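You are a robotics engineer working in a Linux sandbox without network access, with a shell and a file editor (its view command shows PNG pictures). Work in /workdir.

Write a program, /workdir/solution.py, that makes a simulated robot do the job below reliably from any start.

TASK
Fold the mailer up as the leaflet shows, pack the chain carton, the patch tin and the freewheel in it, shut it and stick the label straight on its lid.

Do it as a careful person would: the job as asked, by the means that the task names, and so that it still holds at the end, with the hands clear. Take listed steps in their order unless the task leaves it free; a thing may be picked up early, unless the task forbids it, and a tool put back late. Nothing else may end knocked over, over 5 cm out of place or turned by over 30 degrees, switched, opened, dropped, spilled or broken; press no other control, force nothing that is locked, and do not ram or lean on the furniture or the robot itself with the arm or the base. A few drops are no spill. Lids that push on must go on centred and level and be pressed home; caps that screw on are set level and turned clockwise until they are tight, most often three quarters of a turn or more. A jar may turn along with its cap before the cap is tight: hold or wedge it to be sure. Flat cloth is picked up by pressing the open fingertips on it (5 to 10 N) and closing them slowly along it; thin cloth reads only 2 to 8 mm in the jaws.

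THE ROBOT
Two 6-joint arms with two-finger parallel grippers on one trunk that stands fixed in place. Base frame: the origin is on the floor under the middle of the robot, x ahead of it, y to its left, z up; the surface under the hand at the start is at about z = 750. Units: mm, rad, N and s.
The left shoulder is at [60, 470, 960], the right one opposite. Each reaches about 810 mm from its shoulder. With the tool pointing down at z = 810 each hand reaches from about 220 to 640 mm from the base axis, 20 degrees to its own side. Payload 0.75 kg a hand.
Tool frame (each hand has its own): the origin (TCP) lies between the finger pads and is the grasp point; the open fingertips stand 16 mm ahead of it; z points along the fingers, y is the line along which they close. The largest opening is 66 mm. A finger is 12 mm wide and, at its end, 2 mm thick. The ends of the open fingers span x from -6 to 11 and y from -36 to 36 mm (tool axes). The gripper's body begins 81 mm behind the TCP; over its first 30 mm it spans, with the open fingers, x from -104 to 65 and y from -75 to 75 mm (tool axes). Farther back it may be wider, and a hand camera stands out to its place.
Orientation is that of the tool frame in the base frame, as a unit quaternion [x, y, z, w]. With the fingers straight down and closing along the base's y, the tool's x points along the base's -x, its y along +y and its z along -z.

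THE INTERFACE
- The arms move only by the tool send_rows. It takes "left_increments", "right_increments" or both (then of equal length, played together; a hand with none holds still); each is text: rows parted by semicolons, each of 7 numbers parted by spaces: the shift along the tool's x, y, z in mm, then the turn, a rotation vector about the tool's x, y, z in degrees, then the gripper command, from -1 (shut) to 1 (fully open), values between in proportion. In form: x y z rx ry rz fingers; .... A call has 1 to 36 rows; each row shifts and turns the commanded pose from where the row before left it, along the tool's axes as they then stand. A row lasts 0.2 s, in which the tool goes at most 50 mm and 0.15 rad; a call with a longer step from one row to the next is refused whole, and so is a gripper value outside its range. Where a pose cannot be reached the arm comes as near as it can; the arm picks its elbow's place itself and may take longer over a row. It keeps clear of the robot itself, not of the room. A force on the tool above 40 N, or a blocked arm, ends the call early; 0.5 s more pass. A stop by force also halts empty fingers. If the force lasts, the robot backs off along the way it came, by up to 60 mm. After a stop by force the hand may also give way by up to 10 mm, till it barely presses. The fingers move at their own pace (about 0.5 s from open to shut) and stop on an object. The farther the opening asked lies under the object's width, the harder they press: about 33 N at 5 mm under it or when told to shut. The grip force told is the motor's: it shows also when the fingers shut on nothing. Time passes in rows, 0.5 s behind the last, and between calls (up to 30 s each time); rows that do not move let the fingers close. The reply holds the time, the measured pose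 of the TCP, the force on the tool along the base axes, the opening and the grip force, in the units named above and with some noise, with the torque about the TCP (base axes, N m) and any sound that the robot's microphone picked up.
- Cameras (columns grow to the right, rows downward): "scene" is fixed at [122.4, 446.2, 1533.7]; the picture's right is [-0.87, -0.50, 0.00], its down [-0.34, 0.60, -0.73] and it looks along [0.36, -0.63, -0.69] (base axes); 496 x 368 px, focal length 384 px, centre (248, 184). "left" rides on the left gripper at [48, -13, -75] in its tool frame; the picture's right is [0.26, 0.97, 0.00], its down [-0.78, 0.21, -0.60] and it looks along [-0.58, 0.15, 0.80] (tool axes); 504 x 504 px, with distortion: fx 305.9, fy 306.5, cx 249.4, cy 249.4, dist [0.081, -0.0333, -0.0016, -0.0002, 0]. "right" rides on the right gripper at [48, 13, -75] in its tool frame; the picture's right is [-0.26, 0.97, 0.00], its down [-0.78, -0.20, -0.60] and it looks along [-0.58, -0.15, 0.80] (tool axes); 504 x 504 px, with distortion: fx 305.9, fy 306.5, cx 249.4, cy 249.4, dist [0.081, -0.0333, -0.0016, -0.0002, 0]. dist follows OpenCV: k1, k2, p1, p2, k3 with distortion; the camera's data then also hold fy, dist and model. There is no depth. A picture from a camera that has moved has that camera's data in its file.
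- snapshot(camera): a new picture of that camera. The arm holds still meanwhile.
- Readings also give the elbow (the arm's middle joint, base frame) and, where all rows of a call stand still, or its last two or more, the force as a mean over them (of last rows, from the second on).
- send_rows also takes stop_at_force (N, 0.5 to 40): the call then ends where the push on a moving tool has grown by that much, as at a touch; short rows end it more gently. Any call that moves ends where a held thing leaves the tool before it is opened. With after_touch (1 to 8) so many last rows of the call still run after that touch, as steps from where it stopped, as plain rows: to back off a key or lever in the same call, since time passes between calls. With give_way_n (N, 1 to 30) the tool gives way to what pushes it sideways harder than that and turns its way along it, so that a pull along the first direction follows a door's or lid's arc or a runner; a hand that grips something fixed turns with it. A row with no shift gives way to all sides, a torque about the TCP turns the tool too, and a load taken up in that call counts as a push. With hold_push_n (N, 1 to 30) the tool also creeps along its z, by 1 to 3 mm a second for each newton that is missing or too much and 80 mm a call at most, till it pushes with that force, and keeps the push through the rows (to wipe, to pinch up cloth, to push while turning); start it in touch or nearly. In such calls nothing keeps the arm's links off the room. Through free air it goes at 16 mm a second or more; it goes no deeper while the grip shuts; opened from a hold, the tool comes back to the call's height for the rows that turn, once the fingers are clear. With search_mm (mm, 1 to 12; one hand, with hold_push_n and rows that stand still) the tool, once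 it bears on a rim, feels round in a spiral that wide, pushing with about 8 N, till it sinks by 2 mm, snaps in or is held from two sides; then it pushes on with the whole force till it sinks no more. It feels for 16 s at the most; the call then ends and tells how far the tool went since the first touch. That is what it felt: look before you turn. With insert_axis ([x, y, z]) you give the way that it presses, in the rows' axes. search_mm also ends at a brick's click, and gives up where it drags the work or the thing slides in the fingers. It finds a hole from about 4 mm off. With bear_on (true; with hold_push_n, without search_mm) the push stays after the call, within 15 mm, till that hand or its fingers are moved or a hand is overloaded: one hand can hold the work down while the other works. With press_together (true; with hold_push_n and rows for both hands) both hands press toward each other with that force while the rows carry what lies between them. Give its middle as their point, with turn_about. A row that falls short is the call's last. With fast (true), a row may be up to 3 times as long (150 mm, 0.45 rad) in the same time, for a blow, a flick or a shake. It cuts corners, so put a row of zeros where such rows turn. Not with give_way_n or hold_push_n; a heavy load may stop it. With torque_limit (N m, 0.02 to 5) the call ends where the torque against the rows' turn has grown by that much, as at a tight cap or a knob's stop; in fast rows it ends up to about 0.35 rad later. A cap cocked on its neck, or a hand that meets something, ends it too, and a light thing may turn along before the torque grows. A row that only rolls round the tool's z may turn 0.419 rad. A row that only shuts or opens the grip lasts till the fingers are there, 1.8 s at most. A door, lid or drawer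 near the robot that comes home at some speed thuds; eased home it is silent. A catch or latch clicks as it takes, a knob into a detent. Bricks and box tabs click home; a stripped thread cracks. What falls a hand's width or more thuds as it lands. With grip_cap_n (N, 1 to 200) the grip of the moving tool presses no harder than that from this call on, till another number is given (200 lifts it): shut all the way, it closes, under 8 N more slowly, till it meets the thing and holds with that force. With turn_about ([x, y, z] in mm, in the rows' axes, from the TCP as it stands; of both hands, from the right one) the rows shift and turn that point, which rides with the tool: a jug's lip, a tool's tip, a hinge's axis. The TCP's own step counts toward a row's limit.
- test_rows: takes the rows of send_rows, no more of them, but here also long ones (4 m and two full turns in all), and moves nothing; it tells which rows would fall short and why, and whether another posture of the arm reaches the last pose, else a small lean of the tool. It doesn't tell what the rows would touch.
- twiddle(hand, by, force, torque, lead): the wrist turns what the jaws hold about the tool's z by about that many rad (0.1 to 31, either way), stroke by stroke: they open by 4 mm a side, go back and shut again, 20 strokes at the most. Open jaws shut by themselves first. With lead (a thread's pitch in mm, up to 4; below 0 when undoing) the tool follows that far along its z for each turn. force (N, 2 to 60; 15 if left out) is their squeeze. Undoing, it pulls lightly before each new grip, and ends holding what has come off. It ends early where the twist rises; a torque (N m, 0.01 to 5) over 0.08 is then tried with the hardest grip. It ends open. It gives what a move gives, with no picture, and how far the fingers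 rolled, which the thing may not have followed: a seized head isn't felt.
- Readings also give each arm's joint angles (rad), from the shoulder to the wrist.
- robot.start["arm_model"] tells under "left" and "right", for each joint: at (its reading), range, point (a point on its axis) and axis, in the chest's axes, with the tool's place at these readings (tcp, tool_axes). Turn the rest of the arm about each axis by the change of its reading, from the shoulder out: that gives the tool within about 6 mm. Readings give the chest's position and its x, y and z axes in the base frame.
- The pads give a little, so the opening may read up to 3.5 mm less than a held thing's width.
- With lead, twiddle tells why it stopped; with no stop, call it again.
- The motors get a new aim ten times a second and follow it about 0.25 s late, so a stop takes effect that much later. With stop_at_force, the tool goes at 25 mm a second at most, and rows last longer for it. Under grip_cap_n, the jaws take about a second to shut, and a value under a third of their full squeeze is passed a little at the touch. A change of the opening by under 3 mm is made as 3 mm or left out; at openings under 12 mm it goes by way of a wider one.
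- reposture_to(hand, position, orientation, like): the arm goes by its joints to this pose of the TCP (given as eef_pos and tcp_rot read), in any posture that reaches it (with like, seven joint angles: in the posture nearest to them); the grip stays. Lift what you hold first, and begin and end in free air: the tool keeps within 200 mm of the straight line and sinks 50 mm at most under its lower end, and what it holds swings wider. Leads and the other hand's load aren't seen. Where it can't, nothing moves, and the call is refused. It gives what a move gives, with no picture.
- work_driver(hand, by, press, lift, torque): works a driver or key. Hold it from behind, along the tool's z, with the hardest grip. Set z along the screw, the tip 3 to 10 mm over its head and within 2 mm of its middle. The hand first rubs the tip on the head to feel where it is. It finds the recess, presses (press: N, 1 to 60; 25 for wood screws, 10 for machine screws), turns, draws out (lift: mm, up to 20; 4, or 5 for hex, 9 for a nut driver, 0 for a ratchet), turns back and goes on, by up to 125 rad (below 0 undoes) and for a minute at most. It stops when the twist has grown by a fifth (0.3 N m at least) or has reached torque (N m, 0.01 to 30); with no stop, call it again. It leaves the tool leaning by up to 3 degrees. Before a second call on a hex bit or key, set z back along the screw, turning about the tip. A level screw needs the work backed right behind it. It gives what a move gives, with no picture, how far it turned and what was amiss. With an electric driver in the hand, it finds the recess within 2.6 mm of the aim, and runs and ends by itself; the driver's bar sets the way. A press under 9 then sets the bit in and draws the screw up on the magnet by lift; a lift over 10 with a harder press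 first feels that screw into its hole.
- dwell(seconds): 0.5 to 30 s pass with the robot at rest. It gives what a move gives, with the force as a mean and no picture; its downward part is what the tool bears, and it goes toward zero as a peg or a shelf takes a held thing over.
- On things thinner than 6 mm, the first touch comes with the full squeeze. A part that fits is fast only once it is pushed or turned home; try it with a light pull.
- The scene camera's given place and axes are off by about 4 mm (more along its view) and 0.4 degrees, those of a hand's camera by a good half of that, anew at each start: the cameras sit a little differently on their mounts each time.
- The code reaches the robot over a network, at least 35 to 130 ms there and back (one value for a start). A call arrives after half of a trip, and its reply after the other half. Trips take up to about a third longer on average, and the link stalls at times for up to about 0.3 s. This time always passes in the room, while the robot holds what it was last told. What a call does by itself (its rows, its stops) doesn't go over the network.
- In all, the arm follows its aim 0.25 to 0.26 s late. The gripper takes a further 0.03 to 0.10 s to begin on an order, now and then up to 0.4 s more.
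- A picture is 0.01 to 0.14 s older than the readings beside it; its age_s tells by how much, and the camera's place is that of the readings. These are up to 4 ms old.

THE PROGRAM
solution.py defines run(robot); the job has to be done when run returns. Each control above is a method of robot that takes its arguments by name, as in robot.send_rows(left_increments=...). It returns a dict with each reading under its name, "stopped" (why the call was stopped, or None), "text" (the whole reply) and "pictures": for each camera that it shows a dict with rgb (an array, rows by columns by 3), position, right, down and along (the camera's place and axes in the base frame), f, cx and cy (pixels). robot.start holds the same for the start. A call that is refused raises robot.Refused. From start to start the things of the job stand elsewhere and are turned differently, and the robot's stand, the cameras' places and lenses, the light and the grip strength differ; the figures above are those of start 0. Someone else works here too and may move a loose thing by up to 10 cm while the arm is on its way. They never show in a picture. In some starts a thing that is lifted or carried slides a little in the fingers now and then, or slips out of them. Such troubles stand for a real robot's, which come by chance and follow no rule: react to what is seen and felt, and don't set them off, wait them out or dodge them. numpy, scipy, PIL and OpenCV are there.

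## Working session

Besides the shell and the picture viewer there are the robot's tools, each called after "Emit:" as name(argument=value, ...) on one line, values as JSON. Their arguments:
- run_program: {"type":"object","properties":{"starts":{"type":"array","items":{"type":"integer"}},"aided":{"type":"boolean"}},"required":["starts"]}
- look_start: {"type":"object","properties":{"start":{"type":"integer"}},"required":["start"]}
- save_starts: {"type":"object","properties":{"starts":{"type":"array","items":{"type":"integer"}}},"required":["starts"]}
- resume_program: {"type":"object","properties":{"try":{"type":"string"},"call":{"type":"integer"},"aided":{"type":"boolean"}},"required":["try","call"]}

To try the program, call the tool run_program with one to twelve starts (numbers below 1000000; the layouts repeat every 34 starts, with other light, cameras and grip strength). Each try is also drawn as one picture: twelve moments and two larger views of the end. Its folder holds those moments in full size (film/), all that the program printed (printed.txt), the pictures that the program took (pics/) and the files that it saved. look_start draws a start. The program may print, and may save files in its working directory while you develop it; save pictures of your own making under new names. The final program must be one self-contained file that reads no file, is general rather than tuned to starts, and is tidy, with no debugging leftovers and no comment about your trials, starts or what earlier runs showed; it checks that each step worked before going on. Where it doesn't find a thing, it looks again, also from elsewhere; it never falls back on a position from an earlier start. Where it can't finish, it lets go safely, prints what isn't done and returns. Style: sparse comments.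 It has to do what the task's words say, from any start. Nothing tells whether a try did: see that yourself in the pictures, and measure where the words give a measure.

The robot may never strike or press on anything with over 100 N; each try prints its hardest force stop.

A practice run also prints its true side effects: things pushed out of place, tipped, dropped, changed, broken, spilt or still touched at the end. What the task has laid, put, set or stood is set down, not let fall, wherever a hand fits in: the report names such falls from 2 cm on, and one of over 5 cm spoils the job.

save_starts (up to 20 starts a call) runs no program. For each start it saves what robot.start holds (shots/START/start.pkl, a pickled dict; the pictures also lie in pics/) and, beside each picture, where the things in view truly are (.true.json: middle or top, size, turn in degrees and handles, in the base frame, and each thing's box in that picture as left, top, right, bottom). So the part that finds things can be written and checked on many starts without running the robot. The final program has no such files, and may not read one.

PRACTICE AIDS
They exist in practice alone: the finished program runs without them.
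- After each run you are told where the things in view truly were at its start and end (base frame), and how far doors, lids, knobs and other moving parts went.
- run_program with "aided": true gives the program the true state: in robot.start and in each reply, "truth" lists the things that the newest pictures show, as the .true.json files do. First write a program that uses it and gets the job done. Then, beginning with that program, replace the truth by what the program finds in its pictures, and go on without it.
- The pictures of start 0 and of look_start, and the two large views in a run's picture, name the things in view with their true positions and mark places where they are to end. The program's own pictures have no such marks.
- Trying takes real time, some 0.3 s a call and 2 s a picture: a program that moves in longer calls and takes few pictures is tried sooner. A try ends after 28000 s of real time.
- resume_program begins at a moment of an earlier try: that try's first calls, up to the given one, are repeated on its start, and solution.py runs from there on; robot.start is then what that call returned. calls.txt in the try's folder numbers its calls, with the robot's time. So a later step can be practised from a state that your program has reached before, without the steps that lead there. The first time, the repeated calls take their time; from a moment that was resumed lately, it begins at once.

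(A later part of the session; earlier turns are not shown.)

Emit:
run_program(starts=[318,319,320,321,322,323,324,325,326,327,328,329])

```text
start 318: the program ran to its end; ended at 1376 s after 493 calls; force stops 0; side effects: none; picture: runs/142_start318/film.png
truly, at the start (base frame, mm): mailer middle [306.0, -210.0, 751.0], turned -58.0 degrees; chain carton middle [537.0, 195.0, 759.0], turned -149.0 degrees; mailer inside top [310.0, -207.0, 753.0], turned -58.0 degrees; patch tin middle [308.0, 220.0, 758.0], turned -173.0 degrees; freewheel middle [250.0, 81.0, 758.0], turned -179.0 degrees; label middle [311.0, -612.0, 825.0], turned -70.0 degrees; mailer right inner wall middle [408.0, -375.0, 751.0], turned to 0.0 degrees (shut 90.0, open 0.0); mailer right wall top middle [390.0, -345.0, 751.0], turned to 0.0 degrees (shut 90.0, open 0.0); mailer right outer wall middle [372.0, -316.0, 751.0], turned to -0.0 degrees (shut 90.0, open 0.0); mailer right front ear middle [293.0, -353.0, 751.0], turned to -0.0 degrees (shut 90.0, open 0.0); mailer left back ear middle [319.0, -66.0, 751.0], turned to 0.0 degrees (shut 90.0, open 0.0); mailer right back ear middle [440.0, -262.0, 751.0], turned to 0.0 degrees (shut 90.0, open 0.0); mailer left inner wall middle [204.0, -45.0, 751.0], turned to 0.0 degrees (shut 90.0, open 0.0); mailer left wall top middle [222.0, -74.0, 751.0], turned to 0.0 degrees (shut 90.0, open 0.0); mailer left lid wing middle [399.0, -28.0, 751.0], turned to 0.0 degrees (shut 90.0, open 0.0); mailer left outer wall middle [240.0, -103.0, 751.0], turned to -0.0 degrees (shut 90.0, open 0.0)
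truly, at the end (base frame, mm): label middle [384.0, -48.0, 814.0], turned -89.0 degrees; mailer right wall top middle [381.0, -117.0, 815.0], turned to 86.2 degrees (shut 90.0, open 0.0); mailer right outer wall middle [381.0, -121.0, 783.0], turned to 89.6 degrees (shut 90.0, open 0.0); mailer right lid wing middle [382.0, -110.0, 789.0], turned to 89.0 degrees (shut 90.0, open 0.0); mailer right inner wall middle [381.0, -114.0, 784.0], turned to 93.2 degrees (shut 90.0, open 0.0); mailer left wall top middle [380.0, 63.0, 815.0], turned to 82.9 degrees (shut 90.0, open 0.0); mailer left outer wall middle [380.0, 66.0, 783.0], turned to 89.6 degrees (shut 90.0, open 0.0); mailer left inner wall middle [380.0, 59.0, 784.0], turned to 96.3 degrees (shut 90.0, open 0.0); mailer lid middle [381.0, -27.0, 812.0], turned to 91.5 degrees (shut 90.0, open 0.0); mailer front wall middle [324.0, -27.0, 783.0], turned to 89.4 degrees (shut 90.0, open 0.0); mailer tuck flap middle [327.0, -27.0, 782.0], turned to 88.1 degrees (shut 90.0, open 0.0); mailer back wall middle [437.0, -27.0, 783.0], turned to 90.9 degrees (shut 90.0, open 0.0); label feeder middle [349.0, -599.0, 787.0], turned -70.0 degrees; mailer leaflet middle [716.0, -212.0, 883.0], turned -91.0 degrees
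truly, parts that move: mailer right inner wall turns from 90 (shut) to 0 (open) degrees: 0 at the start, 0 to 111.2 on the way, 93.2 at the end; mailer right wall top turns from 90 (shut) to 0 (open) degrees: 0 at the start, -0.7 to 98.2 on the way, 86.2 at the end; mailer right outer wall turns from 90 (shut) to 0 (open) degrees: -0 at the start, -0.1 to 91 on the way, 89.6 at the end; mailer right front ear turns from 90 (shut) to 0 (open) degrees: -0 at the start, -56.8 to 150.8 on the way, 89.5 at the end; mailer left back ear turns from 90 (shut) to 0 (open) degrees: 0 at the start, -0.1 to 172 on the way, 89.5 at the end; mailer right back ear turns from 90 (shut) to 0 (open) degrees: 0 at the start, -0.1 to 172 on the way, 89.5 at the end; mailer left inner wall turns from 90 (shut) to 0 (open) degrees: 0 at the start, 0 to 109.7 on the way, 96.3 at the end; mailer left wall top turns from 90 (shut) to 0 (open) degrees: 0 at the start, -0.2 to 99.7 on the way, 82.9 at the end
Trying again: the patch tin is no longer where it was.
The mailer is folded, packed, shut and labelled.

start 319: the program ran to its end; ended at 1463 s after 530 calls; force stops 0; side effects: none; picture: runs/142_start319/film.png
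truly, at the start (base frame, mm): mailer middle [328.0, -123.0, 751.0], turned -129.0 degrees; chain carton middle [601.0, 176.0, 759.0], turned 9.0 degrees; mailer inside top [331.0, -125.0, 753.0], turned -129.0 degrees; patch tin middle [479.0, 222.0, 758.0], turned -48.0 degrees; freewheel middle [565.0, 57.0, 758.0], turned 53.0 degrees; label middle [590.0, -471.0, 825.0], turned -57.0 degrees; mailer right back ear middle [323.0, -266.0, 751.0], turned to 0.0 degrees (shut 90.0, open 0.0); mailer back wall middle [396.0, -178.0, 751.0], turned to -0.0 degrees (shut 90.0, open 0.0); mailer right outer wall middle [249.0, -220.0, 751.0], turned to -0.0 degrees (shut 90.0, open 0.0); mailer right lid wing middle [397.0, -315.0, 751.0], turned to 0.0 degrees (shut 90.0, open 0.0); mailer left front ear middle [333.0, 21.0, 751.0], turned to -0.0 degrees (shut 90.0, open 0.0); mailer right wall top middle [227.0, -247.0, 751.0], turned to 0.0 degrees (shut 90.0, open 0.0); mailer lid middle [463.0, -233.0, 751.0], turned to -0.0 degrees (shut 90.0, open 0.0); mailer right inner wall middle [206.0, -273.0, 751.0], turned to 0.0 degrees (shut 90.0, open 0.0); mailer front wall middle [260.0, -67.0, 751.0], turned to 0.0 degrees (shut 90.0, open 0.0); mailer left outer wall middle [407.0, -26.0, 751.0], turned to -0.0 degrees (shut 90.0, open 0.0)
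truly, at the end (base frame, mm): mailer middle [380.0, -27.0, 751.0], turned -89.0 degrees; label middle [629.0, -455.0, 825.0], turned -55.0 degrees; mailer right wall top middle [381.0, -117.0, 815.0], turned to 84.6 degrees (shut 90.0, open 0.0); mailer right outer wall middle [381.0, -120.0, 783.0], turned to 89.6 degrees (shut 90.0, open 0.0); mailer right lid wing middle [382.0, -109.0, 789.0], turned to 89.0 degrees (shut 90.0, open 0.0); mailer right inner wall middle [381.0, -113.0, 784.0], turned to 94.8 degrees (shut 90.0, open 0.0); mailer left wall top middle [379.0, 64.0, 815.0], turned to 85.9 degrees (shut 90.0, open 0.0); mailer left outer wall middle [379.0, 67.0, 783.0], turned to 89.6 degrees (shut 90.0, open 0.0); mailer left inner wall middle [379.0, 60.0, 784.0], turned to 93.5 degrees (shut 90.0, open 0.0); mailer left lid wing middle [380.0, 52.0, 789.0], turned to 97.7 degrees (shut 90.0, open 0.0); mailer left back ear middle [410.0, 64.0, 781.0], turned to 89.5 degrees (shut 90.0, open 0.0); mailer lid middle [381.0, -27.0, 812.0], turned to 91.5 degrees (shut 90.0, open 0.0); mailer front wall middle [323.0, -27.0, 783.0], turned to 89.3 degrees (shut 90.0, open 0.0); mailer tuck flap middle [326.0, -27.0, 782.0], turned to 88.1 degrees (shut 90.0, open 0.0); mailer back wall middle [436.0, -26.0, 783.0], turned to 90.9 degrees (shut 90.0, open 0.0); label feeder middle [639.0, -444.0, 787.0], turned -54.0 degrees
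truly, parts that move: mailer right back ear turns from 90 (shut) to 0 (open) degrees: 0 at the start, 0 to 172 on the way, 89.5 at the end; mailer back wall turns from 90 (shut) to 0 (open) degrees: -0 at the start, -0 to 91.2 on the way, 90.9 at the end; mailer right outer wall turns from 90 (shut) to 0 (open) degrees: -0 at the start, -0 to 91 on the way, 89.6 at the end; mailer right lid wing turns from 90 (shut) to 0 (open) degrees: 0 at the start, -4.8 to 104.4 on the way, 89 at the end; mailer left front ear turns from 90 (shut) to 0 (open) degrees: -0 at the start, -50.4 to 153.2 on the way, 89.5 at the end; mailer right wall top turns from 90 (shut) to 0 (open) degrees: 0 at the start, -0.8 to 98.8 on the way, 84.6 at the end; mailer lid turns from 90 (shut) to 0 (open) degrees: -0 at the start, -30.6 to 91.5 on the way, 91.5 at the end; mailer right inner wall turns from 90 (shut) to 0 (open) degrees: 0 at the start, -0.1 to 109.9 on the way, 94.8 at the end
Trying again: the label is not in the fingers.
Trying again: the label is not in the fingers.
Trying again: the label is not in the fingers.
Stopped, as the label is not in the fingers. Not done: the mailer is not labelled.

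start 320: the program ran to its end; ended at 1346 s after 483 calls; force stops 0; side effects: none; picture: runs/142_start320/film.png
truly, at the start (base frame, mm): mailer middle [365.0, -140.0, 751.0], turned -114.0 degrees; chain carton middle [435.0, 270.0, 759.0], turned 95.0 degrees; mailer inside top [369.0, -142.0, 753.0], turned -114.0 degrees; patch tin middle [612.0, 241.0, 758.0], turned -144.0 degrees; freewheel middle [547.0, 115.0, 758.0], turned -117.0 degrees; label middle [473.0, -450.0, 825.0], turned -87.0 degrees; mailer right outer wall middle [315.0, -255.0, 751.0], turned to -0.0 degrees (shut 90.0, open 0.0); mailer right back ear middle [398.0, -280.0, 751.0], turned to 0.0 degrees (shut 90.0, open 0.0); mailer back wall middle [446.0, -176.0, 751.0], turned to -0.0 degrees (shut 90.0, open 0.0); mailer right wall top middle [301.0, -287.0, 751.0], turned to 0.0 degrees (shut 90.0, open 0.0); mailer left front ear middle [332.0, 0.0, 751.0], turned to -0.0 degrees (shut 90.0, open 0.0); mailer front wall middle [285.0, -105.0, 751.0], turned to 0.0 degrees (shut 90.0, open 0.0); mailer left inner wall middle [443.0, 38.0, 751.0], turned to 0.0 degrees (shut 90.0, open 0.0); mailer right inner wall middle [287.0, -318.0, 751.0], turned to 0.0 degrees (shut 90.0, open 0.0); mailer left wall top middle [429.0, 6.0, 751.0], turned to 0.0 degrees (shut 90.0, open 0.0); mailer right lid wing middle [483.0, -307.0, 751.0], turned to 0.0 degrees (shut 90.0, open 0.0)
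truly, at the end (base frame, mm): label middle [386.0, -46.0, 814.0], turned -89.0 degrees; mailer right wall top middle [382.0, -111.0, 815.0], turned to 86.1 degrees (shut 90.0, open 0.0); mailer right outer wall middle [382.0, -114.0, 783.0], turned to 89.6 degrees (shut 90.0, open 0.0); mailer right lid wing middle [383.0, -103.0, 789.0], turned to 88.9 degrees (shut 90.0, open 0.0); mailer right inner wall middle [382.0, -107.0, 784.0], turned to 93.4 degrees (shut 90.0, open 0.0); mailer left wall top middle [380.0, 69.0, 814.0], turned to 94.2 degrees (shut 90.0, open 0.0); mailer left outer wall middle [380.0, 73.0, 783.0], turned to 89.6 degrees (shut 90.0, open 0.0); mailer left inner wall middle [380.0, 65.0, 783.0], turned to 85.1 degrees (shut 90.0, open 0.0); mailer left lid wing middle [381.0, 58.0, 789.0], turned to 97.9 degrees (shut 90.0, open 0.0); mailer lid middle [382.0, -21.0, 812.0], turned to 91.5 degrees (shut 90.0, open 0.0); mailer front wall middle [324.0, -22.0, 783.0], turned to 89.4 degrees (shut 90.0, open 0.0); mailer tuck flap middle [327.0, -22.0, 782.0], turned to 88.1 degrees (shut 90.0, open 0.0); label feeder middle [516.0, -448.0, 787.0], turned -87.0 degrees; mailer back wall middle [437.0, -20.0, 783.0], turned to 90.9 degrees (shut 90.0, open 0.0)
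truly, parts that move: mailer right outer wall turns from 90 (shut) to 0 (open) degrees: -0 at the start, -0 to 91 on the way, 89.6 at the end; mailer right back ear turns from 90 (shut) to 0 (open) degrees: 0 at the start, -0.1 to 172 on the way, 89.5 at the end; mailer back wall turns from 90 (shut) to 0 (open) degrees: -0 at the start, -0.1 to 91.2 on the way, 90.9 at the end; mailer right wall top turns from 90 (shut) to 0 (open) degrees: 0 at the start, 0 to 98.5 on the way, 86.1 at the end; mailer left front ear turns from 90 (shut) to 0 (open) degrees: -0 at the start, -45.1 to 152.1 on the way, 89.5 at the end; mailer front wall turns from 90 (shut) to 0 (open) degrees: 0 at the start, -0.1 to 149.9 on the way, 89.4 at the end; mailer left inner wall turns from 90 (shut) to 0 (open) degrees: 0 at the start, 0 to 106.5 on the way, 85.1 at the end; mailer right inner wall turns from 90 (shut) to 0 (open) degrees: 0 at the start, 0 to 110.5 on the way, 93.4 at the end
Trying again: the freewheel is no longer where it was.
The mailer is folded, packed, shut and labelled.

start 321: the program ran to its end; ended at 1311 s after 471 calls; force stops 0; side effects: none; picture: runs/142_start321/film.png
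truly, at the start (base frame, mm): mailer middle [304.0, -133.0, 751.0], turned -104.0 degrees; chain carton middle [595.0, 63.0, 759.0], turned 169.0 degrees; mailer inside top [307.0, -134.0, 753.0], turned -104.0 degrees; patch tin middle [485.0, 295.0, 758.0], turned -116.0 degrees; freewheel middle [313.0, 210.0, 758.0], turned 98.0 degrees; label middle [529.0, -491.0, 825.0], turned -122.0 degrees; mailer right back ear middle [359.0, -265.0, 751.0], turned to 0.0 degrees (shut 90.0, open 0.0); mailer back wall middle [389.0, -154.0, 751.0], turned to -0.0 degrees (shut 90.0, open 0.0); mailer left inner wall middle [351.0, 56.0, 751.0], turned to 0.0 degrees (shut 90.0, open 0.0); mailer left wall top middle [343.0, 22.0, 751.0], turned to 0.0 degrees (shut 90.0, open 0.0); mailer right outer wall middle [273.0, -254.0, 751.0], turned to -0.0 degrees (shut 90.0, open 0.0); mailer right lid wing middle [447.0, -278.0, 751.0], turned to 0.0 degrees (shut 90.0, open 0.0); mailer lid middle [473.0, -176.0, 751.0], turned to -0.0 degrees (shut 90.0, open 0.0); mailer left outer wall middle [334.0, -11.0, 751.0], turned to -0.0 degrees (shut 90.0, open 0.0); mailer right wall top middle [264.0, -288.0, 751.0], turned to 0.0 degrees (shut 90.0, open 0.0); mailer left front ear middle [248.0, 0.0, 751.0], turned to -0.0 degrees (shut 90.0, open 0.0)
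truly, at the end (base frame, mm): label middle [387.0, -42.0, 814.0], turned -89.0 degrees; mailer right wall top middle [382.0, -111.0, 815.0], turned to 87.3 degrees (shut 90.0, open 0.0); mailer right outer wall middle [382.0, -114.0, 783.0], turned to 89.6 degrees (shut 90.0, open 0.0); mailer right lid wing middle [383.0, -103.0, 789.0], turned to 89.0 degrees (shut 90.0, open 0.0); mailer right inner wall middle [382.0, -107.0, 784.0], turned to 92.1 degrees (shut 90.0, open 0.0); mailer left wall top middle [381.0, 69.0, 814.0], turned to 91.2 degrees (shut 90.0, open 0.0); mailer left outer wall middle [381.0, 73.0, 783.0], turned to 89.6 degrees (shut 90.0, open 0.0); mailer left inner wall middle [381.0, 66.0, 783.0], turned to 88.2 degrees (shut 90.0, open 0.0); mailer left lid wing middle [382.0, 58.0, 789.0], turned to 98.3 degrees (shut 90.0, open 0.0); mailer lid middle [382.0, -21.0, 812.0], turned to 91.5 degrees (shut 90.0, open 0.0); mailer front wall middle [325.0, -21.0, 783.0], turned to 89.4 degrees (shut 90.0, open 0.0); mailer tuck flap middle [328.0, -21.0, 782.0], turned to 88.1 degrees (shut 90.0, open 0.0); mailer back wall middle [437.0, -21.0, 783.0], turned to 90.9 degrees (shut 90.0, open 0.0); label feeder middle [564.0, -513.0, 787.0], turned -122.0 degrees
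truly, parts that move: mailer right back ear turns from 90 (shut) to 0 (open) degrees: 0 at the start, -0.1 to 172 on the way, 89.6 at the end; mailer back wall turns from 90 (shut) to 0 (open) degrees: -0 at the start, -0.1 to 91.2 on the way, 90.9 at the end; mailer left inner wall turns from 90 (shut) to 0 (open) degrees: 0 at the start, -0.1 to 110.6 on the way, 88.2 at the end; mailer left wall top turns from 90 (shut) to 0 (open) degrees: 0 at the start, -0.1 to 98.5 on the way, 91.2 at the end; mailer right outer wall turns from 90 (shut) to 0 (open) degrees: -0 at the start, -0 to 91 on the way, 89.6 at the end; mailer right lid wing turns from 90 (shut) to 0 (open) degrees: 0 at the start, -5.2 to 101.9 on the way, 89 at the end; mailer lid turns from 90 (shut) to 0 (open) degrees: -0 at the start, -30.8 to 91.5 on the way, 91.5 at the end; mailer left outer wall turns from 90 (shut) to 0 (open) degrees: -0 at the start, -0 to 90.4 on the way, 89.6 at the end
The mailer is folded, packed, shut and labelled.

start 322: the program ran to its end; ended at 1318 s after 477 calls; force stops 0; side effects: none; picture: runs/142_start322/film.png
truly, at the start (base frame, mm): mailer middle [342.0, -100.0, 751.0], turned -97.0 degrees; chain carton middle [569.0, 207.0, 759.0], turned 75.0 degrees; mailer inside top [345.0, -101.0, 753.0], turned -97.0 degrees; patch tin middle [524.0, 91.0, 758.0], turned -10.0 degrees; freewheel middle [446.0, 192.0, 758.0], turned -119.0 degrees; label middle [512.0, -478.0, 825.0], turned -55.0 degrees; mailer left inner wall middle [366.0, 92.0, 751.0], turned to 0.0 degrees (shut 90.0, open 0.0); mailer left wall top middle [362.0, 58.0, 751.0], turned to 0.0 degrees (shut 90.0, open 0.0); mailer left outer wall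 middle [358.0, 23.0, 751.0], turned to -0.0 degrees (shut 90.0, open 0.0); mailer left back ear middle [442.0, 2.0, 751.0], turned to 0.0 degrees (shut 90.0, open 0.0); mailer left front ear middle [270.0, 25.0, 751.0], turned to -0.0 degrees (shut 90.0, open 0.0); mailer right outer wall middle [325.0, -224.0, 751.0], turned to -0.0 degrees (shut 90.0, open 0.0); mailer right back ear middle [413.0, -226.0, 751.0], turned to 0.0 degrees (shut 90.0, open 0.0); mailer right wall top middle [321.0, -259.0, 751.0], turned to 0.0 degrees (shut 90.0, open 0.0); mailer right inner wall middle [317.0, -293.0, 751.0], turned to 0.0 degrees (shut 90.0, open 0.0); mailer right front ear middle [241.0, -203.0, 751.0], turned to -0.0 degrees (shut 90.0, open 0.0)
truly, at the end (base frame, mm): mailer middle [380.0, -25.0, 751.0], turned -91.0 degrees; label middle [380.0, -44.0, 814.0], turned -90.0 degrees; mailer right wall top middle [379.0, -115.0, 815.0], turned to 87.5 degrees (shut 90.0, open 0.0); mailer right outer wall middle [379.0, -118.0, 783.0], turned to 89.6 degrees (shut 90.0, open 0.0); mailer right lid wing middle [380.0, -107.0, 789.0], turned to 89.0 degrees (shut 90.0, open 0.0); mailer right inner wall middle [379.0, -111.0, 784.0], turned to 91.8 degrees (shut 90.0, open 0.0); mailer left wall top middle [381.0, 65.0, 815.0], turned to 84.7 degrees (shut 90.0, open 0.0); mailer left outer wall middle [381.0, 69.0, 783.0], turned to 89.6 degrees (shut 90.0, open 0.0); mailer left inner wall middle [381.0, 61.0, 784.0], turned to 94.7 degrees (shut 90.0, open 0.0); mailer left lid wing middle [382.0, 54.0, 789.0], turned to 98.0 degrees (shut 90.0, open 0.0); mailer lid middle [381.0, -25.0, 812.0], turned to 91.5 degrees (shut 90.0, open 0.0); mailer front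 wall middle [323.0, -24.0, 783.0], turned to 89.4 degrees (shut 90.0, open 0.0); mailer tuck flap middle [326.0, -24.0, 782.0], turned to 88.1 degrees (shut 90.0, open 0.0); mailer back wall middle [436.0, -26.0, 783.0], turned to 90.9 degrees (shut 90.0, open 0.0); label feeder middle [545.0, -455.0, 787.0], turned -55.0 degrees
truly, parts that move: mailer left inner wall turns from 90 (shut) to 0 (open) degrees: 0 at the start, 0 to 110.6 on the way, 94.7 at the end; mailer left wall top turns from 90 (shut) to 0 (open) degrees: 0 at the start, -1 to 98.4 on the way, 84.7 at the end; mailer left outer wall turns from 90 (shut) to 0 (open) degrees: -0 at the start, -0 to 90.4 on the way, 89.6 at the end; mailer left back ear turns from 90 (shut) to 0 (open) degrees: 0 at the start, 0 to 172 on the way, 89.5 at the end; mailer left front ear turns from 90 (shut) to 0 (open) degrees: -0 at the start, -58.4 to 151.7 on the way, 89.5 at the end; mailer right outer wall turns from 90 (shut) to 0 (open) degrees: -0 at the start, -0.1 to 91 on the way, 89.6 at the end; mailer right back ear turns from 90 (shut) to 0 (open) degrees: 0 at the start, -0.1 to 172 on the way, 89.5 at the end; mailer right wall top turns from 90 (shut) to 0 (open) degrees: 0 at the start, 0 to 98.3 on the way, 87.5 at the end
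The mailer is folded, packed, shut and labelled.

start 323: the program ran to its end; ended at 1452 s after 537 calls; force stops 2, the hardest at 40 N; side effects: none; picture: runs/142_start323/film.png
truly, at the start (base frame, mm): mailer middle [291.0, -48.0, 751.0], turned -115.0 degrees; chain carton middle [549.0, 97.0, 759.0], turned 9.0 degrees; mailer inside top [295.0, -49.0, 753.0], turned -115.0 degrees; patch tin middle [357.0, 296.0, 758.0], turned -8.0 degrees; freewheel middle [243.0, 158.0, 758.0], turned -178.0 degrees; label middle [442.0, -330.0, 825.0], turned -123.0 degrees; mailer right back ear middle [321.0, -188.0, 751.0], turned to 0.0 degrees (shut 90.0, open 0.0); mailer back wall middle [371.0, -85.0, 751.0], turned to -0.0 degrees (shut 90.0, open 0.0); mailer right outer wall middle [239.0, -161.0, 751.0], turned to -0.0 degrees (shut 90.0, open 0.0); mailer right lid wing middle [405.0, -217.0, 751.0], turned to 0.0 degrees (shut 90.0, open 0.0); mailer right wall top middle [224.0, -193.0, 751.0], turned to 0.0 degrees (shut 90.0, open 0.0); mailer left inner wall middle [373.0, 128.0, 751.0], turned to 0.0 degrees (shut 90.0, open 0.0); mailer left wall top middle [359.0, 97.0, 751.0], turned to 0.0 degrees (shut 90.0, open 0.0); mailer lid middle [449.0, -121.0, 751.0], turned to -0.0 degrees (shut 90.0, open 0.0); mailer left outer wall middle [344.0, 66.0, 751.0], turned to -0.0 degrees (shut 90.0, open 0.0); mailer left front ear middle [261.0, 93.0, 751.0], turned to -0.0 degrees (shut 90.0, open 0.0)
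truly, at the end (base frame, mm): label middle [385.0, -41.0, 814.0], turned -90.0 degrees; mailer right wall top middle [384.0, -113.0, 815.0], turned to 88.3 degrees (shut 90.0, open 0.0); mailer right outer wall middle [384.0, -117.0, 783.0], turned to 89.6 degrees (shut 90.0, open 0.0); label feeder middle [476.0, -352.0, 787.0], turned -124.0 degrees; mailer right lid wing middle [385.0, -105.0, 789.0], turned to 89.0 degrees (shut 90.0, open 0.0); mailer right inner wall middle [384.0, -109.0, 784.0], turned to 91.1 degrees (shut 90.0, open 0.0); mailer left wall top middle [382.0, 67.0, 815.0], turned to 87.9 degrees (shut 90.0, open 0.0); mailer left outer wall middle [382.0, 71.0, 783.0], turned to 89.6 degrees (shut 90.0, open 0.0); mailer left inner wall middle [382.0, 63.0, 784.0], turned to 91.4 degrees (shut 90.0, open 0.0); mailer left lid wing middle [384.0, 57.0, 789.0], turned to 95.4 degrees (shut 90.0, open 0.0); mailer lid middle [384.0, -23.0, 812.0], turned to 91.5 degrees (shut 90.0, open 0.0); mailer front wall middle [326.0, -23.0, 783.0], turned to 89.4 degrees (shut 90.0, open 0.0); mailer tuck flap middle [329.0, -23.0, 782.0], turned to 88.1 degrees (shut 90.0, open 0.0); mailer back wall middle [439.0, -22.0, 783.0], turned to 90.9 degrees (shut 90.0, open 0.0); mailer leaflet middle [709.0, -179.0, 883.0], turned -96.0 degrees
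truly, parts that move: mailer right back ear turns from 90 (shut) to 0 (open) degrees: 0 at the start, -0.1 to 172 on the way, 89.5 at the end; mailer back wall turns from 90 (shut) to 0 (open) degrees: -0 at the start, -0 to 91.2 on the way, 90.9 at the end; mailer right outer wall turns from 90 (shut) to 0 (open) degrees: -0 at the start, -0 to 91.2 on the way, 89.6 at the end; mailer right lid wing turns from 90 (shut) to 0 (open) degrees: 0 at the start, 0 to 106.6 on the way, 89 at the end; mailer right wall top turns from 90 (shut) to 0 (open) degrees: 0 at the start, -44.4 to 99.1 on the way, 88.3 at the end; mailer left inner wall turns from 90 (shut) to 0 (open) degrees: 0 at the start, 0 to 110.4 on the way, 91.4 at the end; mailer left wall top turns from 90 (shut) to 0 (open) degrees: 0 at the start, -0.1 to 98.7 on the way, 87.9 at the end; mailer lid turns from 90 (shut) to 0 (open) degrees: -0 at the start, -58.5 to 91.5 on the way, 91.5 at the end
Trying again: stopped in row 7 (right hand): the force on the tool passed its limit at 40 N (the readings are from after the stop); the commanded pose is now the measured one.
Trying again: stopped in row 5 (right hand): the force on the tool passed its limit at 40 N (the readings are from after the stop); the commanded pose is now the measured one.
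The mailer is folded, packed, shut and labelled.

start 324: the program ran to its end; ended at 1312 s after 479 calls; force stops 0; side effects: none; picture: runs/142_start324/film.png
truly, at the start (base frame, mm): mailer middle [361.0, -159.0, 751.0], turned -96.0 degrees; chain carton middle [495.0, 85.0, 759.0], turned -65.0 degrees; mailer inside top [365.0, -160.0, 753.0], turned -96.0 degrees; patch tin middle [388.0, 229.0, 758.0], turned 87.0 degrees; freewheel middle [301.0, 275.0, 758.0], turned 52.0 degrees; label middle [474.0, -525.0, 825.0], turned -80.0 degrees; mailer left inner wall middle [382.0, 34.0, 751.0], turned to 0.0 degrees (shut 90.0, open 0.0); mailer left wall top middle [378.0, 0.0, 751.0], turned to 0.0 degrees (shut 90.0, open 0.0); mailer left outer wall middle [375.0, -35.0, 751.0], turned to -0.0 degrees (shut 90.0, open 0.0); mailer left front ear middle [287.0, -35.0, 751.0], turned to -0.0 degrees (shut 90.0, open 0.0); mailer left back ear middle [460.0, -54.0, 751.0], turned to 0.0 degrees (shut 90.0, open 0.0); mailer right outer wall middle [347.0, -284.0, 751.0], turned to -0.0 degrees (shut 90.0, open 0.0); mailer right wall top middle [343.0, -318.0, 751.0], turned to 0.0 degrees (shut 90.0, open 0.0); mailer right front ear middle [262.0, -264.0, 751.0], turned to -0.0 degrees (shut 90.0, open 0.0); mailer right back ear middle [434.0, -283.0, 751.0], turned to 0.0 degrees (shut 90.0, open 0.0); mailer right inner wall middle [340.0, -352.0, 751.0], turned to 0.0 degrees (shut 90.0, open 0.0)
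truly, at the end (base frame, mm): label middle [393.0, -50.0, 814.0], turned -84.0 degrees; mailer right wall top middle [396.0, -120.0, 815.0], turned to 86.8 degrees (shut 90.0, open 0.0); mailer right outer wall middle [396.0, -124.0, 783.0], turned to 89.6 degrees (shut 90.0, open 0.0); mailer right lid wing middle [396.0, -112.0, 789.0], turned to 89.0 degrees (shut 90.0, open 0.0); mailer right inner wall middle [395.0, -117.0, 784.0], turned to 92.5 degrees (shut 90.0, open 0.0); mailer left wall top middle [377.0, 59.0, 815.0], turned to 84.8 degrees (shut 90.0, open 0.0); mailer left outer wall middle [377.0, 62.0, 783.0], turned to 89.6 degrees (shut 90.0, open 0.0); mailer left inner wall middle [378.0, 55.0, 784.0], turned to 94.5 degrees (shut 90.0, open 0.0); mailer left lid wing middle [380.0, 48.0, 789.0], turned to 97.2 degrees (shut 90.0, open 0.0); mailer lid middle [387.0, -31.0, 812.0], turned to 91.5 degrees (shut 90.0, open 0.0); mailer front wall middle [330.0, -36.0, 783.0], turned to 89.4 degrees (shut 90.0, open 0.0); mailer tuck flap middle [333.0, -36.0, 782.0], turned to 88.1 degrees (shut 90.0, open 0.0); mailer back wall middle [442.0, -25.0, 783.0], turned to 90.9 degrees (shut 90.0, open 0.0); label feeder middle [516.0, -518.0, 787.0], turned -80.0 degrees; mailer leaflet middle [751.0, -228.0, 883.0], turned -92.0 degrees
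truly, parts that move: mailer left inner wall turns from 90 (shut) to 0 (open) degrees: 0 at the start, 0 to 110.6 on the way, 94.5 at the end; mailer left wall top turns from 90 (shut) to 0 (open) degrees: 0 at the start, 0 to 84.8 on the way, 84.8 at the end; mailer left outer wall turns from 90 (shut) to 0 (open) degrees: -0 at the start, -0 to 90.4 on the way, 89.6 at the end; mailer left front ear turns from 90 (shut) to 0 (open) degrees: -0 at the start, -52.5 to 151.1 on the way, 89.5 at the end; mailer left back ear turns from 90 (shut) to 0 (open) degrees: 0 at the start, 0 to 172 on the way, 89.5 at the end; mailer right outer wall turns from 90 (shut) to 0 (open) degrees: -0 at the start, -0.1 to 91 on the way, 89.6 at the end; mailer right wall top turns from 90 (shut) to 0 (open) degrees: 0 at the start, -0.3 to 98.4 on the way, 86.8 at the end; mailer right front ear turns from 90 (shut) to 0 (open) degrees: -0 at the start, -51.4 to 151.7 on the way, 89.5 at the end
The mailer is folded, packed, shut and labelled.

start 325: the program ran to its end; ended at 1347 s after 488 calls; force stops 0; side effects: none; picture: runs/142_start325/film.png
truly, at the start (base frame, mm): mailer middle [372.0, -137.0, 751.0], turned -95.0 degrees; chain carton middle [560.0, 206.0, 759.0], turned 68.0 degrees; mailer inside top [376.0, -137.0, 753.0], turned -95.0 degrees; patch tin middle [429.0, 210.0, 758.0], turned 79.0 degrees; freewheel middle [348.0, 291.0, 758.0], turned 173.0 degrees; label middle [484.0, -493.0, 825.0], turned -111.0 degrees; mailer left inner wall middle [390.0, 56.0, 751.0], turned to 0.0 degrees (shut 90.0, open 0.0); mailer left wall top middle [387.0, 22.0, 751.0], turned to 0.0 degrees (shut 90.0, open 0.0); mailer right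 outer wall middle [360.0, -261.0, 751.0], turned to -0.0 degrees (shut 90.0, open 0.0); mailer right wall top middle [357.0, -296.0, 751.0], turned to 0.0 degrees (shut 90.0, open 0.0); mailer right front ear middle [275.0, -243.0, 751.0], turned to -0.0 degrees (shut 90.0, open 0.0); mailer left front ear middle [296.0, -14.0, 751.0], turned to -0.0 degrees (shut 90.0, open 0.0); mailer left outer wall middle [383.0, -13.0, 751.0], turned to -0.0 degrees (shut 90.0, open 0.0); mailer right back ear middle [447.0, -260.0, 751.0], turned to 0.0 degrees (shut 90.0, open 0.0); mailer front wall middle [284.0, -129.0, 751.0], turned to 0.0 degrees (shut 90.0, open 0.0); mailer back wall middle [460.0, -145.0, 751.0], turned to -0.0 degrees (shut 90.0, open 0.0)
truly, at the end (base frame, mm): mailer middle [381.0, -28.0, 751.0], turned -91.0 degrees; label middle [384.0, -47.0, 814.0], turned -91.0 degrees; mailer right wall top middle [379.0, -118.0, 815.0], turned to 86.4 degrees (shut 90.0, open 0.0); mailer right outer wall middle [379.0, -121.0, 783.0], turned to 89.6 degrees (shut 90.0, open 0.0); mailer right lid wing middle [381.0, -110.0, 789.0], turned to 89.0 degrees (shut 90.0, open 0.0); mailer right inner wall middle [379.0, -114.0, 784.0], turned to 92.9 degrees (shut 90.0, open 0.0); mailer left wall top middle [383.0, 63.0, 815.0], turned to 83.5 degrees (shut 90.0, open 0.0); mailer left outer wall middle [383.0, 66.0, 783.0], turned to 89.6 degrees (shut 90.0, open 0.0); mailer left inner wall middle [383.0, 59.0, 784.0], turned to 95.8 degrees (shut 90.0, open 0.0); mailer lid middle [382.0, -28.0, 812.0], turned to 91.5 degrees (shut 90.0, open 0.0); mailer front wall middle [324.0, -26.0, 783.0], turned to 89.4 degrees (shut 90.0, open 0.0); mailer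 tuck flap middle [327.0, -26.0, 782.0], turned to 88.1 degrees (shut 90.0, open 0.0); mailer back wall middle [437.0, -29.0, 783.0], turned to 90.9 degrees (shut 90.0, open 0.0); label feeder middle [522.0, -508.0, 787.0], turned -112.0 degrees
truly, parts that move: mailer left inner wall turns from 90 (shut) to 0 (open) degrees: 0 at the start, 0 to 109.3 on the way, 95.8 at the end; mailer left wall top turns from 90 (shut) to 0 (open) degrees: 0 at the start, -0.1 to 99.7 on the way, 83.5 at the end; mailer right outer wall turns from 90 (shut) to 0 (open) degrees: -0 at the start, -0.1 to 91 on the way, 89.6 at the end; mailer right wall top turns from 90 (shut) to 0 (open) degrees: 0 at the start, -0.7 to 98.3 on the way, 86.4 at the end; mailer right front ear turns from 90 (shut) to 0 (open) degrees: -0 at the start, -47.1 to 152.7 on the way, 89.5 at the end; mailer left front ear turns from 90 (shut) to 0 (open) degrees: -0 at the start, -48.5 to 151.8 on the way, 89.5 at the end; mailer left outer wall turns from 90 (shut) to 0 (open) degrees: -0 at the start, -0.1 to 90.4 on the way, 89.6 at the end; mailer right back ear turns from 90 (shut) to 0 (open) degrees: 0 at the start, -0.1 to 172 on the way, 89.5 at the end
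The mailer is folded, packed, shut and labelled.

start 326: the program ran to its end; ended at 1344 s after 492 calls; force stops 0; side effects: none; picture: runs/142_start326/film.png
truly, at the start (base frame, mm): mailer middle [296.0, -173.0, 751.0], turned -96.0 degrees; chain carton middle [317.0, 125.0, 759.0], turned 59.0 degrees; mailer inside top [300.0, -174.0, 753.0], turned -96.0 degrees; patch tin middle [429.0, 145.0, 758.0], turned 95.0 degrees; freewheel middle [351.0, 249.0, 758.0], turned -139.0 degrees; label middle [453.0, -518.0, 825.0], turned -126.0 degrees; mailer right back ear middle [370.0, -297.0, 751.0], turned to 0.0 degrees (shut 90.0, open 0.0); mailer right outer wall middle [283.0, -298.0, 751.0], turned to -0.0 degrees (shut 90.0, open 0.0); mailer back wall middle [384.0, -183.0, 751.0], turned to -0.0 degrees (shut 90.0, open 0.0); mailer right lid wing middle [458.0, -298.0, 751.0], turned to 0.0 degrees (shut 90.0, open 0.0); mailer right wall top middle [279.0, -332.0, 751.0], turned to 0.0 degrees (shut 90.0, open 0.0); mailer right inner wall middle [275.0, -366.0, 751.0], turned to 0.0 degrees (shut 90.0, open 0.0); mailer left inner wall middle [318.0, 19.0, 751.0], turned to 0.0 degrees (shut 90.0, open 0.0); mailer lid middle [470.0, -193.0, 751.0], turned to -0.0 degrees (shut 90.0, open 0.0); mailer left wall top middle [314.0, -15.0, 751.0], turned to 0.0 degrees (shut 90.0, open 0.0); mailer right front ear middle [198.0, -278.0, 751.0], turned to -0.0 degrees (shut 90.0, open 0.0)
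truly, at the end (base frame, mm): label middle [380.0, -52.0, 814.0], turned -90.0 degrees; mailer right wall top middle [378.0, -123.0, 815.0], turned to 85.9 degrees (shut 90.0, open 0.0); mailer right outer wall middle [378.0, -126.0, 783.0], turned to 89.6 degrees (shut 90.0, open 0.0); mailer right lid wing middle [379.0, -115.0, 789.0], turned to 89.0 degrees (shut 90.0, open 0.0); mailer right inner wall middle [378.0, -119.0, 784.0], turned to 93.4 degrees (shut 90.0, open 0.0); mailer left wall top middle [379.0, 57.0, 815.0], turned to 84.3 degrees (shut 90.0, open 0.0); mailer left outer wall middle [379.0, 61.0, 783.0], turned to 89.6 degrees (shut 90.0, open 0.0); mailer left inner wall middle [379.0, 54.0, 784.0], turned to 95.1 degrees (shut 90.0, open 0.0); mailer lid middle [379.0, -33.0, 812.0], turned to 91.5 degrees (shut 90.0, open 0.0); mailer front wall middle [322.0, -32.0, 783.0], turned to 89.4 degrees (shut 90.0, open 0.0); mailer tuck flap middle [325.0, -32.0, 782.0], turned to 88.1 degrees (shut 90.0, open 0.0); mailer back wall middle [435.0, -33.0, 783.0], turned to 90.9 degrees (shut 90.0, open 0.0); label feeder middle [487.0, -541.0, 787.0], turned -126.0 degrees; mailer leaflet middle [743.0, -129.0, 883.0], turned -91.0 degrees
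truly, parts that move: mailer right back ear turns from 90 (shut) to 0 (open) degrees: 0 at the start, -0.1 to 172 on the way, 89.5 at the end; mailer right outer wall turns from 90 (shut) to 0 (open) degrees: -0 at the start, -0.1 to 91 on the way, 89.6 at the end; mailer back wall turns from 90 (shut) to 0 (open) degrees: -0 at the start, -0.1 to 91.6 on the way, 90.9 at the end; mailer right lid wing turns from 90 (shut) to 0 (open) degrees: 0 at the start, -5 to 103.4 on the way, 89 at the end; mailer right wall top turns from 90 (shut) to 0 (open) degrees: 0 at the start, -0.9 to 98.3 on the way, 85.9 at the end; mailer right inner wall turns from 90 (shut) to 0 (open) degrees: 0 at the start, 0 to 109.1 on the way, 93.4 at the end; mailer left inner wall turns from 90 (shut) to 0 (open) degrees: 0 at the start, -0.1 to 107.4 on the way, 95.1 at the end; mailer lid turns from 90 (shut) to 0 (open) degrees: -0 at the start, -31.1 to 91.5 on the way, 91.5 at the end
The mailer is folded, packed, shut and labelled.

start 327: the program ran to its end; ended at 1348 s after 488 calls; force stops 0; side effects: none; picture: runs/142_start327/film.png
truly, at the start (base frame, mm): mailer middle [295.0, -206.0, 751.0], turned -83.0 degrees; chain carton middle [517.0, 212.0, 759.0], turned 82.0 degrees; mailer inside top [299.0, -206.0, 753.0], turned -83.0 degrees; patch tin middle [420.0, 121.0, 758.0], turned 140.0 degrees; freewheel middle [347.0, 224.0, 758.0], turned -48.0 degrees; label middle [374.0, -526.0, 825.0], turned -119.0 degrees; mailer right back ear middle [395.0, -310.0, 751.0], turned to 0.0 degrees (shut 90.0, open 0.0); mailer right outer wall middle [310.0, -330.0, 751.0], turned to -0.0 degrees (shut 90.0, open 0.0); mailer right lid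 wing middle [481.0, -290.0, 751.0], turned to 0.0 degrees (shut 90.0, open 0.0); mailer right wall top middle [314.0, -365.0, 751.0], turned to 0.0 degrees (shut 90.0, open 0.0); mailer back wall middle [382.0, -196.0, 751.0], turned to -0.0 degrees (shut 90.0, open 0.0); mailer right inner wall middle [318.0, -399.0, 751.0], turned to 0.0 degrees (shut 90.0, open 0.0); mailer lid middle [468.0, -185.0, 751.0], turned to -0.0 degrees (shut 90.0, open 0.0); mailer left inner wall middle [272.0, -14.0, 751.0], turned to 0.0 degrees (shut 90.0, open 0.0); mailer right front ear middle [223.0, -331.0, 751.0], turned to -0.0 degrees (shut 90.0, open 0.0); mailer left wall top middle [276.0, -48.0, 751.0], turned to 0.0 degrees (shut 90.0, open 0.0)
truly, at the end (base frame, mm): mailer middle [383.0, -25.0, 751.0], turned -89.0 degrees; label middle [386.0, -46.0, 814.0], turned -90.0 degrees; mailer right wall top middle [383.0, -115.0, 815.0], turned to 83.7 degrees (shut 90.0, open 0.0); mailer right outer wall middle [383.0, -119.0, 783.0], turned to 89.6 degrees (shut 90.0, open 0.0); mailer right lid wing middle [385.0, -108.0, 789.0], turned to 89.0 degrees (shut 90.0, open 0.0); mailer right inner wall middle [383.0, -112.0, 784.0], turned to 95.6 degrees (shut 90.0, open 0.0); mailer left wall top middle [382.0, 65.0, 814.0], turned to 90.9 degrees (shut 90.0, open 0.0); mailer left outer wall middle [382.0, 68.0, 783.0], turned to 89.6 degrees (shut 90.0, open 0.0); mailer left inner wall middle [382.0, 61.0, 783.0], turned to 88.4 degrees (shut 90.0, open 0.0); mailer left lid wing middle [383.0, 55.0, 789.0], turned to 95.5 degrees (shut 90.0, open 0.0); mailer lid middle [383.0, -25.0, 812.0], turned to 91.5 degrees (shut 90.0, open 0.0); mailer front wall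 middle [326.0, -26.0, 783.0], turned to 89.4 degrees (shut 90.0, open 0.0); mailer tuck flap middle [329.0, -26.0, 782.0], turned to 88.1 degrees (shut 90.0, open 0.0); mailer back wall middle [439.0, -25.0, 783.0], turned to 90.9 degrees (shut 90.0, open 0.0); label feeder middle [409.0, -546.0, 787.0], turned -119.0 degrees; mailer leaflet middle [776.0, -233.0, 883.0], turned -87.0 degrees
truly, parts that move: mailer right back ear turns from 90 (shut) to 0 (open) degrees: 0 at the start, -0.1 to 172 on the way, 89.5 at the end; mailer right outer wall turns from 90 (shut) to 0 (open) degrees: -0 at the start, -0.1 to 90.7 on the way, 89.6 at the end; mailer right lid wing turns from 90 (shut) to 0 (open) degrees: 0 at the start, -4.9 to 105.7 on the way, 89 at the end; mailer right wall top turns from 90 (shut) to 0 (open) degrees: 0 at the start, 0 to 98.1 on the way, 83.7 at the end; mailer back wall turns from 90 (shut) to 0 (open) degrees: -0 at the start, -0 to 92.4 on the way, 90.9 at the end; mailer right inner wall turns from 90 (shut) to 0 (open) degrees: 0 at the start, 0 to 108.9 on the way, 95.6 at the end; mailer lid turns from 90 (shut) to 0 (open) degrees: -0 at the start, -30.3 to 91.5 on the way, 91.5 at the end; mailer left inner wall turns from 90 (shut) to 0 (open) degrees: 0 at the start, -0.1 to 111 on the way, 88.4 at the end
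The mailer is folded, packed, shut and labelled.

start 328: the program ran to its end; ended at 1355 s after 487 calls; force stops 0; side effects: none; picture: runs/142_start328/film.png
truly, at the start (base frame, mm): mailer middle [318.0, -109.0, 751.0], turned -92.0 degrees; chain carton middle [571.0, 212.0, 759.0], turned -81.0 degrees; mailer inside top [322.0, -109.0, 753.0], turned -92.0 degrees; patch tin middle [469.0, 78.0, 758.0], turned 85.0 degrees; freewheel middle [420.0, 176.0, 758.0], turned 64.0 degrees; label middle [428.0, -481.0, 825.0], turned -72.0 degrees; mailer left inner wall middle [324.0, 85.0, 751.0], turned to 0.0 degrees (shut 90.0, open 0.0); mailer left wall top middle [323.0, 50.0, 751.0], turned to 0.0 degrees (shut 90.0, open 0.0); mailer left outer wall middle [322.0, 16.0, 751.0], turned to -0.0 degrees (shut 90.0, open 0.0); mailer left back ear middle [408.0, 3.0, 751.0], turned to 0.0 degrees (shut 90.0, open 0.0); mailer left front ear middle [235.0, 8.0, 751.0], turned to -0.0 degrees (shut 90.0, open 0.0); mailer right outer wall middle [314.0, -234.0, 751.0], turned to -0.0 degrees (shut 90.0, open 0.0); mailer front wall middle [230.0, -106.0, 751.0], turned to 0.0 degrees (shut 90.0, open 0.0); mailer back wall middle [406.0, -112.0, 751.0], turned to -0.0 degrees (shut 90.0, open 0.0); mailer right front ear middle [227.0, -221.0, 751.0], turned to -0.0 degrees (shut 90.0, open 0.0); mailer right back ear middle [401.0, -227.0, 751.0], turned to 0.0 degrees (shut 90.0, open 0.0)
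truly, at the end (base frame, mm): mailer middle [380.0, -27.0, 751.0], turned -76.0 degrees; label middle [385.0, -49.0, 814.0], turned -77.0 degrees; mailer right wall top middle [401.0, -115.0, 815.0], turned to 82.6 degrees (shut 90.0, open 0.0); mailer right outer wall middle [402.0, -118.0, 783.0], turned to 89.6 degrees (shut 90.0, open 0.0); mailer right lid wing middle [401.0, -107.0, 789.0], turned to 89.0 degrees (shut 90.0, open 0.0); mailer right inner wall middle [401.0, -111.0, 784.0], turned to 96.7 degrees (shut 90.0, open 0.0); mailer left wall top middle [358.0, 60.0, 814.0], turned to 93.4 degrees (shut 90.0, open 0.0); mailer left outer wall middle [357.0, 63.0, 783.0], turned to 89.6 degrees (shut 90.0, open 0.0); mailer left inner wall middle [359.0, 57.0, 783.0], turned to 86.0 degrees (shut 90.0, open 0.0); mailer left lid wing middle [362.0, 50.0, 789.0], turned to 95.4 degrees (shut 90.0, open 0.0); mailer lid middle [380.0, -27.0, 812.0], turned to 91.4 degrees (shut 90.0, open 0.0); mailer front wall middle [325.0, -41.0, 783.0], turned to 89.4 degrees (shut 90.0, open 0.0); mailer tuck flap middle [328.0, -40.0, 782.0], turned to 88.1 degrees (shut 90.0, open 0.0); label feeder middle [467.0, -468.0, 787.0], turned -72.0 degrees; mailer back wall middle [434.0, -14.0, 783.0], turned to 91.0 degrees (shut 90.0, open 0.0); mailer leaflet middle [762.0, -124.0, 883.0], turned -89.0 degrees
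truly, parts that move: mailer left inner wall turns from 90 (shut) to 0 (open) degrees: 0 at the start, 0 to 111.1 on the way, 86 at the end; mailer left wall top turns from 90 (shut) to 0 (open) degrees: 0 at the start, -0.1 to 98.2 on the way, 93.4 at the end; mailer left outer wall turns from 90 (shut) to 0 (open) degrees: -0 at the start, -0 to 90.5 on the way, 89.6 at the end; mailer left back ear turns from 90 (shut) to 0 (open) degrees: 0 at the start, 0 to 172 on the way, 89.5 at the end; mailer left front ear turns from 90 (shut) to 0 (open) degrees: -0 at the start, -59.3 to 153.9 on the way, 89.5 at the end; mailer right outer wall turns from 90 (shut) to 0 (open) degrees: -0 at the start, -0 to 91 on the way, 89.6 at the end; mailer front wall turns from 90 (shut) to 0 (open) degrees: 0 at the start, 0 to 154.9 on the way, 89.4 at the end; mailer back wall turns from 90 (shut) to 0 (open) degrees: -0 at the start, -0.1 to 91.3 on the way, 91 at the end
The mailer is folded, packed, shut and labelled.

start 329: the program ran to its end; ended at 1386 s after 491 calls; force stops 0; side effects: none; picture: runs/142_start329/film.png
truly, at the start (base frame, mm): mailer middle [353.0, -85.0, 751.0], turned -101.0 degrees; chain carton middle [570.0, 89.0, 759.0], turned -40.0 degrees; mailer inside top [357.0, -86.0, 753.0], turned -101.0 degrees; patch tin middle [257.0, 144.0, 758.0], turned -96.0 degrees; freewheel middle [290.0, 233.0, 758.0], turned -175.0 degrees; label middle [588.0, -486.0, 825.0], turned -78.0 degrees; mailer right outer wall middle [329.0, -208.0, 751.0], turned to -0.0 degrees (shut 90.0, open 0.0); mailer right wall top middle [323.0, -242.0, 751.0], turned to 0.0 degrees (shut 90.0, open 0.0); mailer right back ear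 middle [416.0, -215.0, 751.0], turned to 0.0 degrees (shut 90.0, open 0.0); mailer right inner wall middle [316.0, -276.0, 751.0], turned to 0.0 degrees (shut 90.0, open 0.0); mailer back wall middle [440.0, -102.0, 751.0], turned to -0.0 degrees (shut 90.0, open 0.0); mailer right lid wing middle [505.0, -222.0, 751.0], turned to 0.0 degrees (shut 90.0, open 0.0); mailer front wall middle [267.0, -69.0, 751.0], turned to 0.0 degrees (shut 90.0, open 0.0); mailer left front ear middle [290.0, 44.0, 751.0], turned to -0.0 degrees (shut 90.0, open 0.0); mailer lid middle [525.0, -119.0, 751.0], turned to -0.0 degrees (shut 90.0, open 0.0); mailer left outer wall middle [377.0, 37.0, 751.0], turned to -0.0 degrees (shut 90.0, open 0.0)
truly, at the end (base frame, mm): mailer middle [377.0, -30.0, 751.0], turned -89.0 degrees; label middle [382.0, -49.0, 814.0], turned -89.0 degrees; mailer right wall top middle [379.0, -120.0, 815.0], turned to 81.7 degrees (shut 90.0, open 0.0); mailer right outer wall middle [379.0, -123.0, 783.0], turned to 89.6 degrees (shut 90.0, open 0.0); mailer right lid wing middle [380.0, -112.0, 789.0], turned to 89.0 degrees (shut 90.0, open 0.0); mailer right inner wall middle [379.0, -116.0, 784.0], turned to 97.5 degrees (shut 90.0, open 0.0); mailer left wall top middle [376.0, 60.0, 815.0], turned to 81.5 degrees (shut 90.0, open 0.0); mailer left outer wall middle [375.0, 64.0, 783.0], turned to 89.6 degrees (shut 90.0, open 0.0); mailer left inner wall middle [376.0, 57.0, 785.0], turned to 97.8 degrees (shut 90.0, open 0.0); mailer lid middle [378.0, -30.0, 812.0], turned to 91.5 degrees (shut 90.0, open 0.0); mailer front wall middle [321.0, -31.0, 783.0], turned to 89.4 degrees (shut 90.0, open 0.0); mailer tuck flap middle [324.0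, -31.0, 782.0], turned to 88.1 degrees (shut 90.0, open 0.0); mailer back wall middle [433.0, -29.0, 783.0], turned to 90.9 degrees (shut 90.0, open 0.0); label feeder middle [629.0, -477.0, 787.0], turned -78.0 degrees
truly, parts that move: mailer right outer wall turns from 90 (shut) to 0 (open) degrees: -0 at the start, -0.1 to 91 on the way, 89.6 at the end; mailer right wall top turns from 90 (shut) to 0 (open) degrees: 0 at the start, -0.1 to 98.3 on the way, 81.7 at the end; mailer right back ear turns from 90 (shut) to 0 (open) degrees: 0 at the start, -0.1 to 171.5 on the way, 89.5 at the end; mailer right inner wall turns from 90 (shut) to 0 (open) degrees: 0 at the start, 0 to 110.9 on the way, 97.5 at the end; mailer back wall turns from 90 (shut) to 0 (open) degrees: -0 at the start, -0.1 to 91.2 on the way, 90.9 at the end; mailer right lid wing turns from 90 (shut) to 0 (open) degrees: 0 at the start, -5 to 101 on the way, 89 at the end; mailer front wall turns from 90 (shut) to 0 (open) degrees: 0 at the start, 0 to 154.4 on the way, 89.4 at the end; mailer left front ear turns from 90 (shut) to 0 (open) degrees: -0 at the start, -57.7 to 152.1 on the way, 89.5 at the end
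The mailer is folded, packed, shut and labelled.
```

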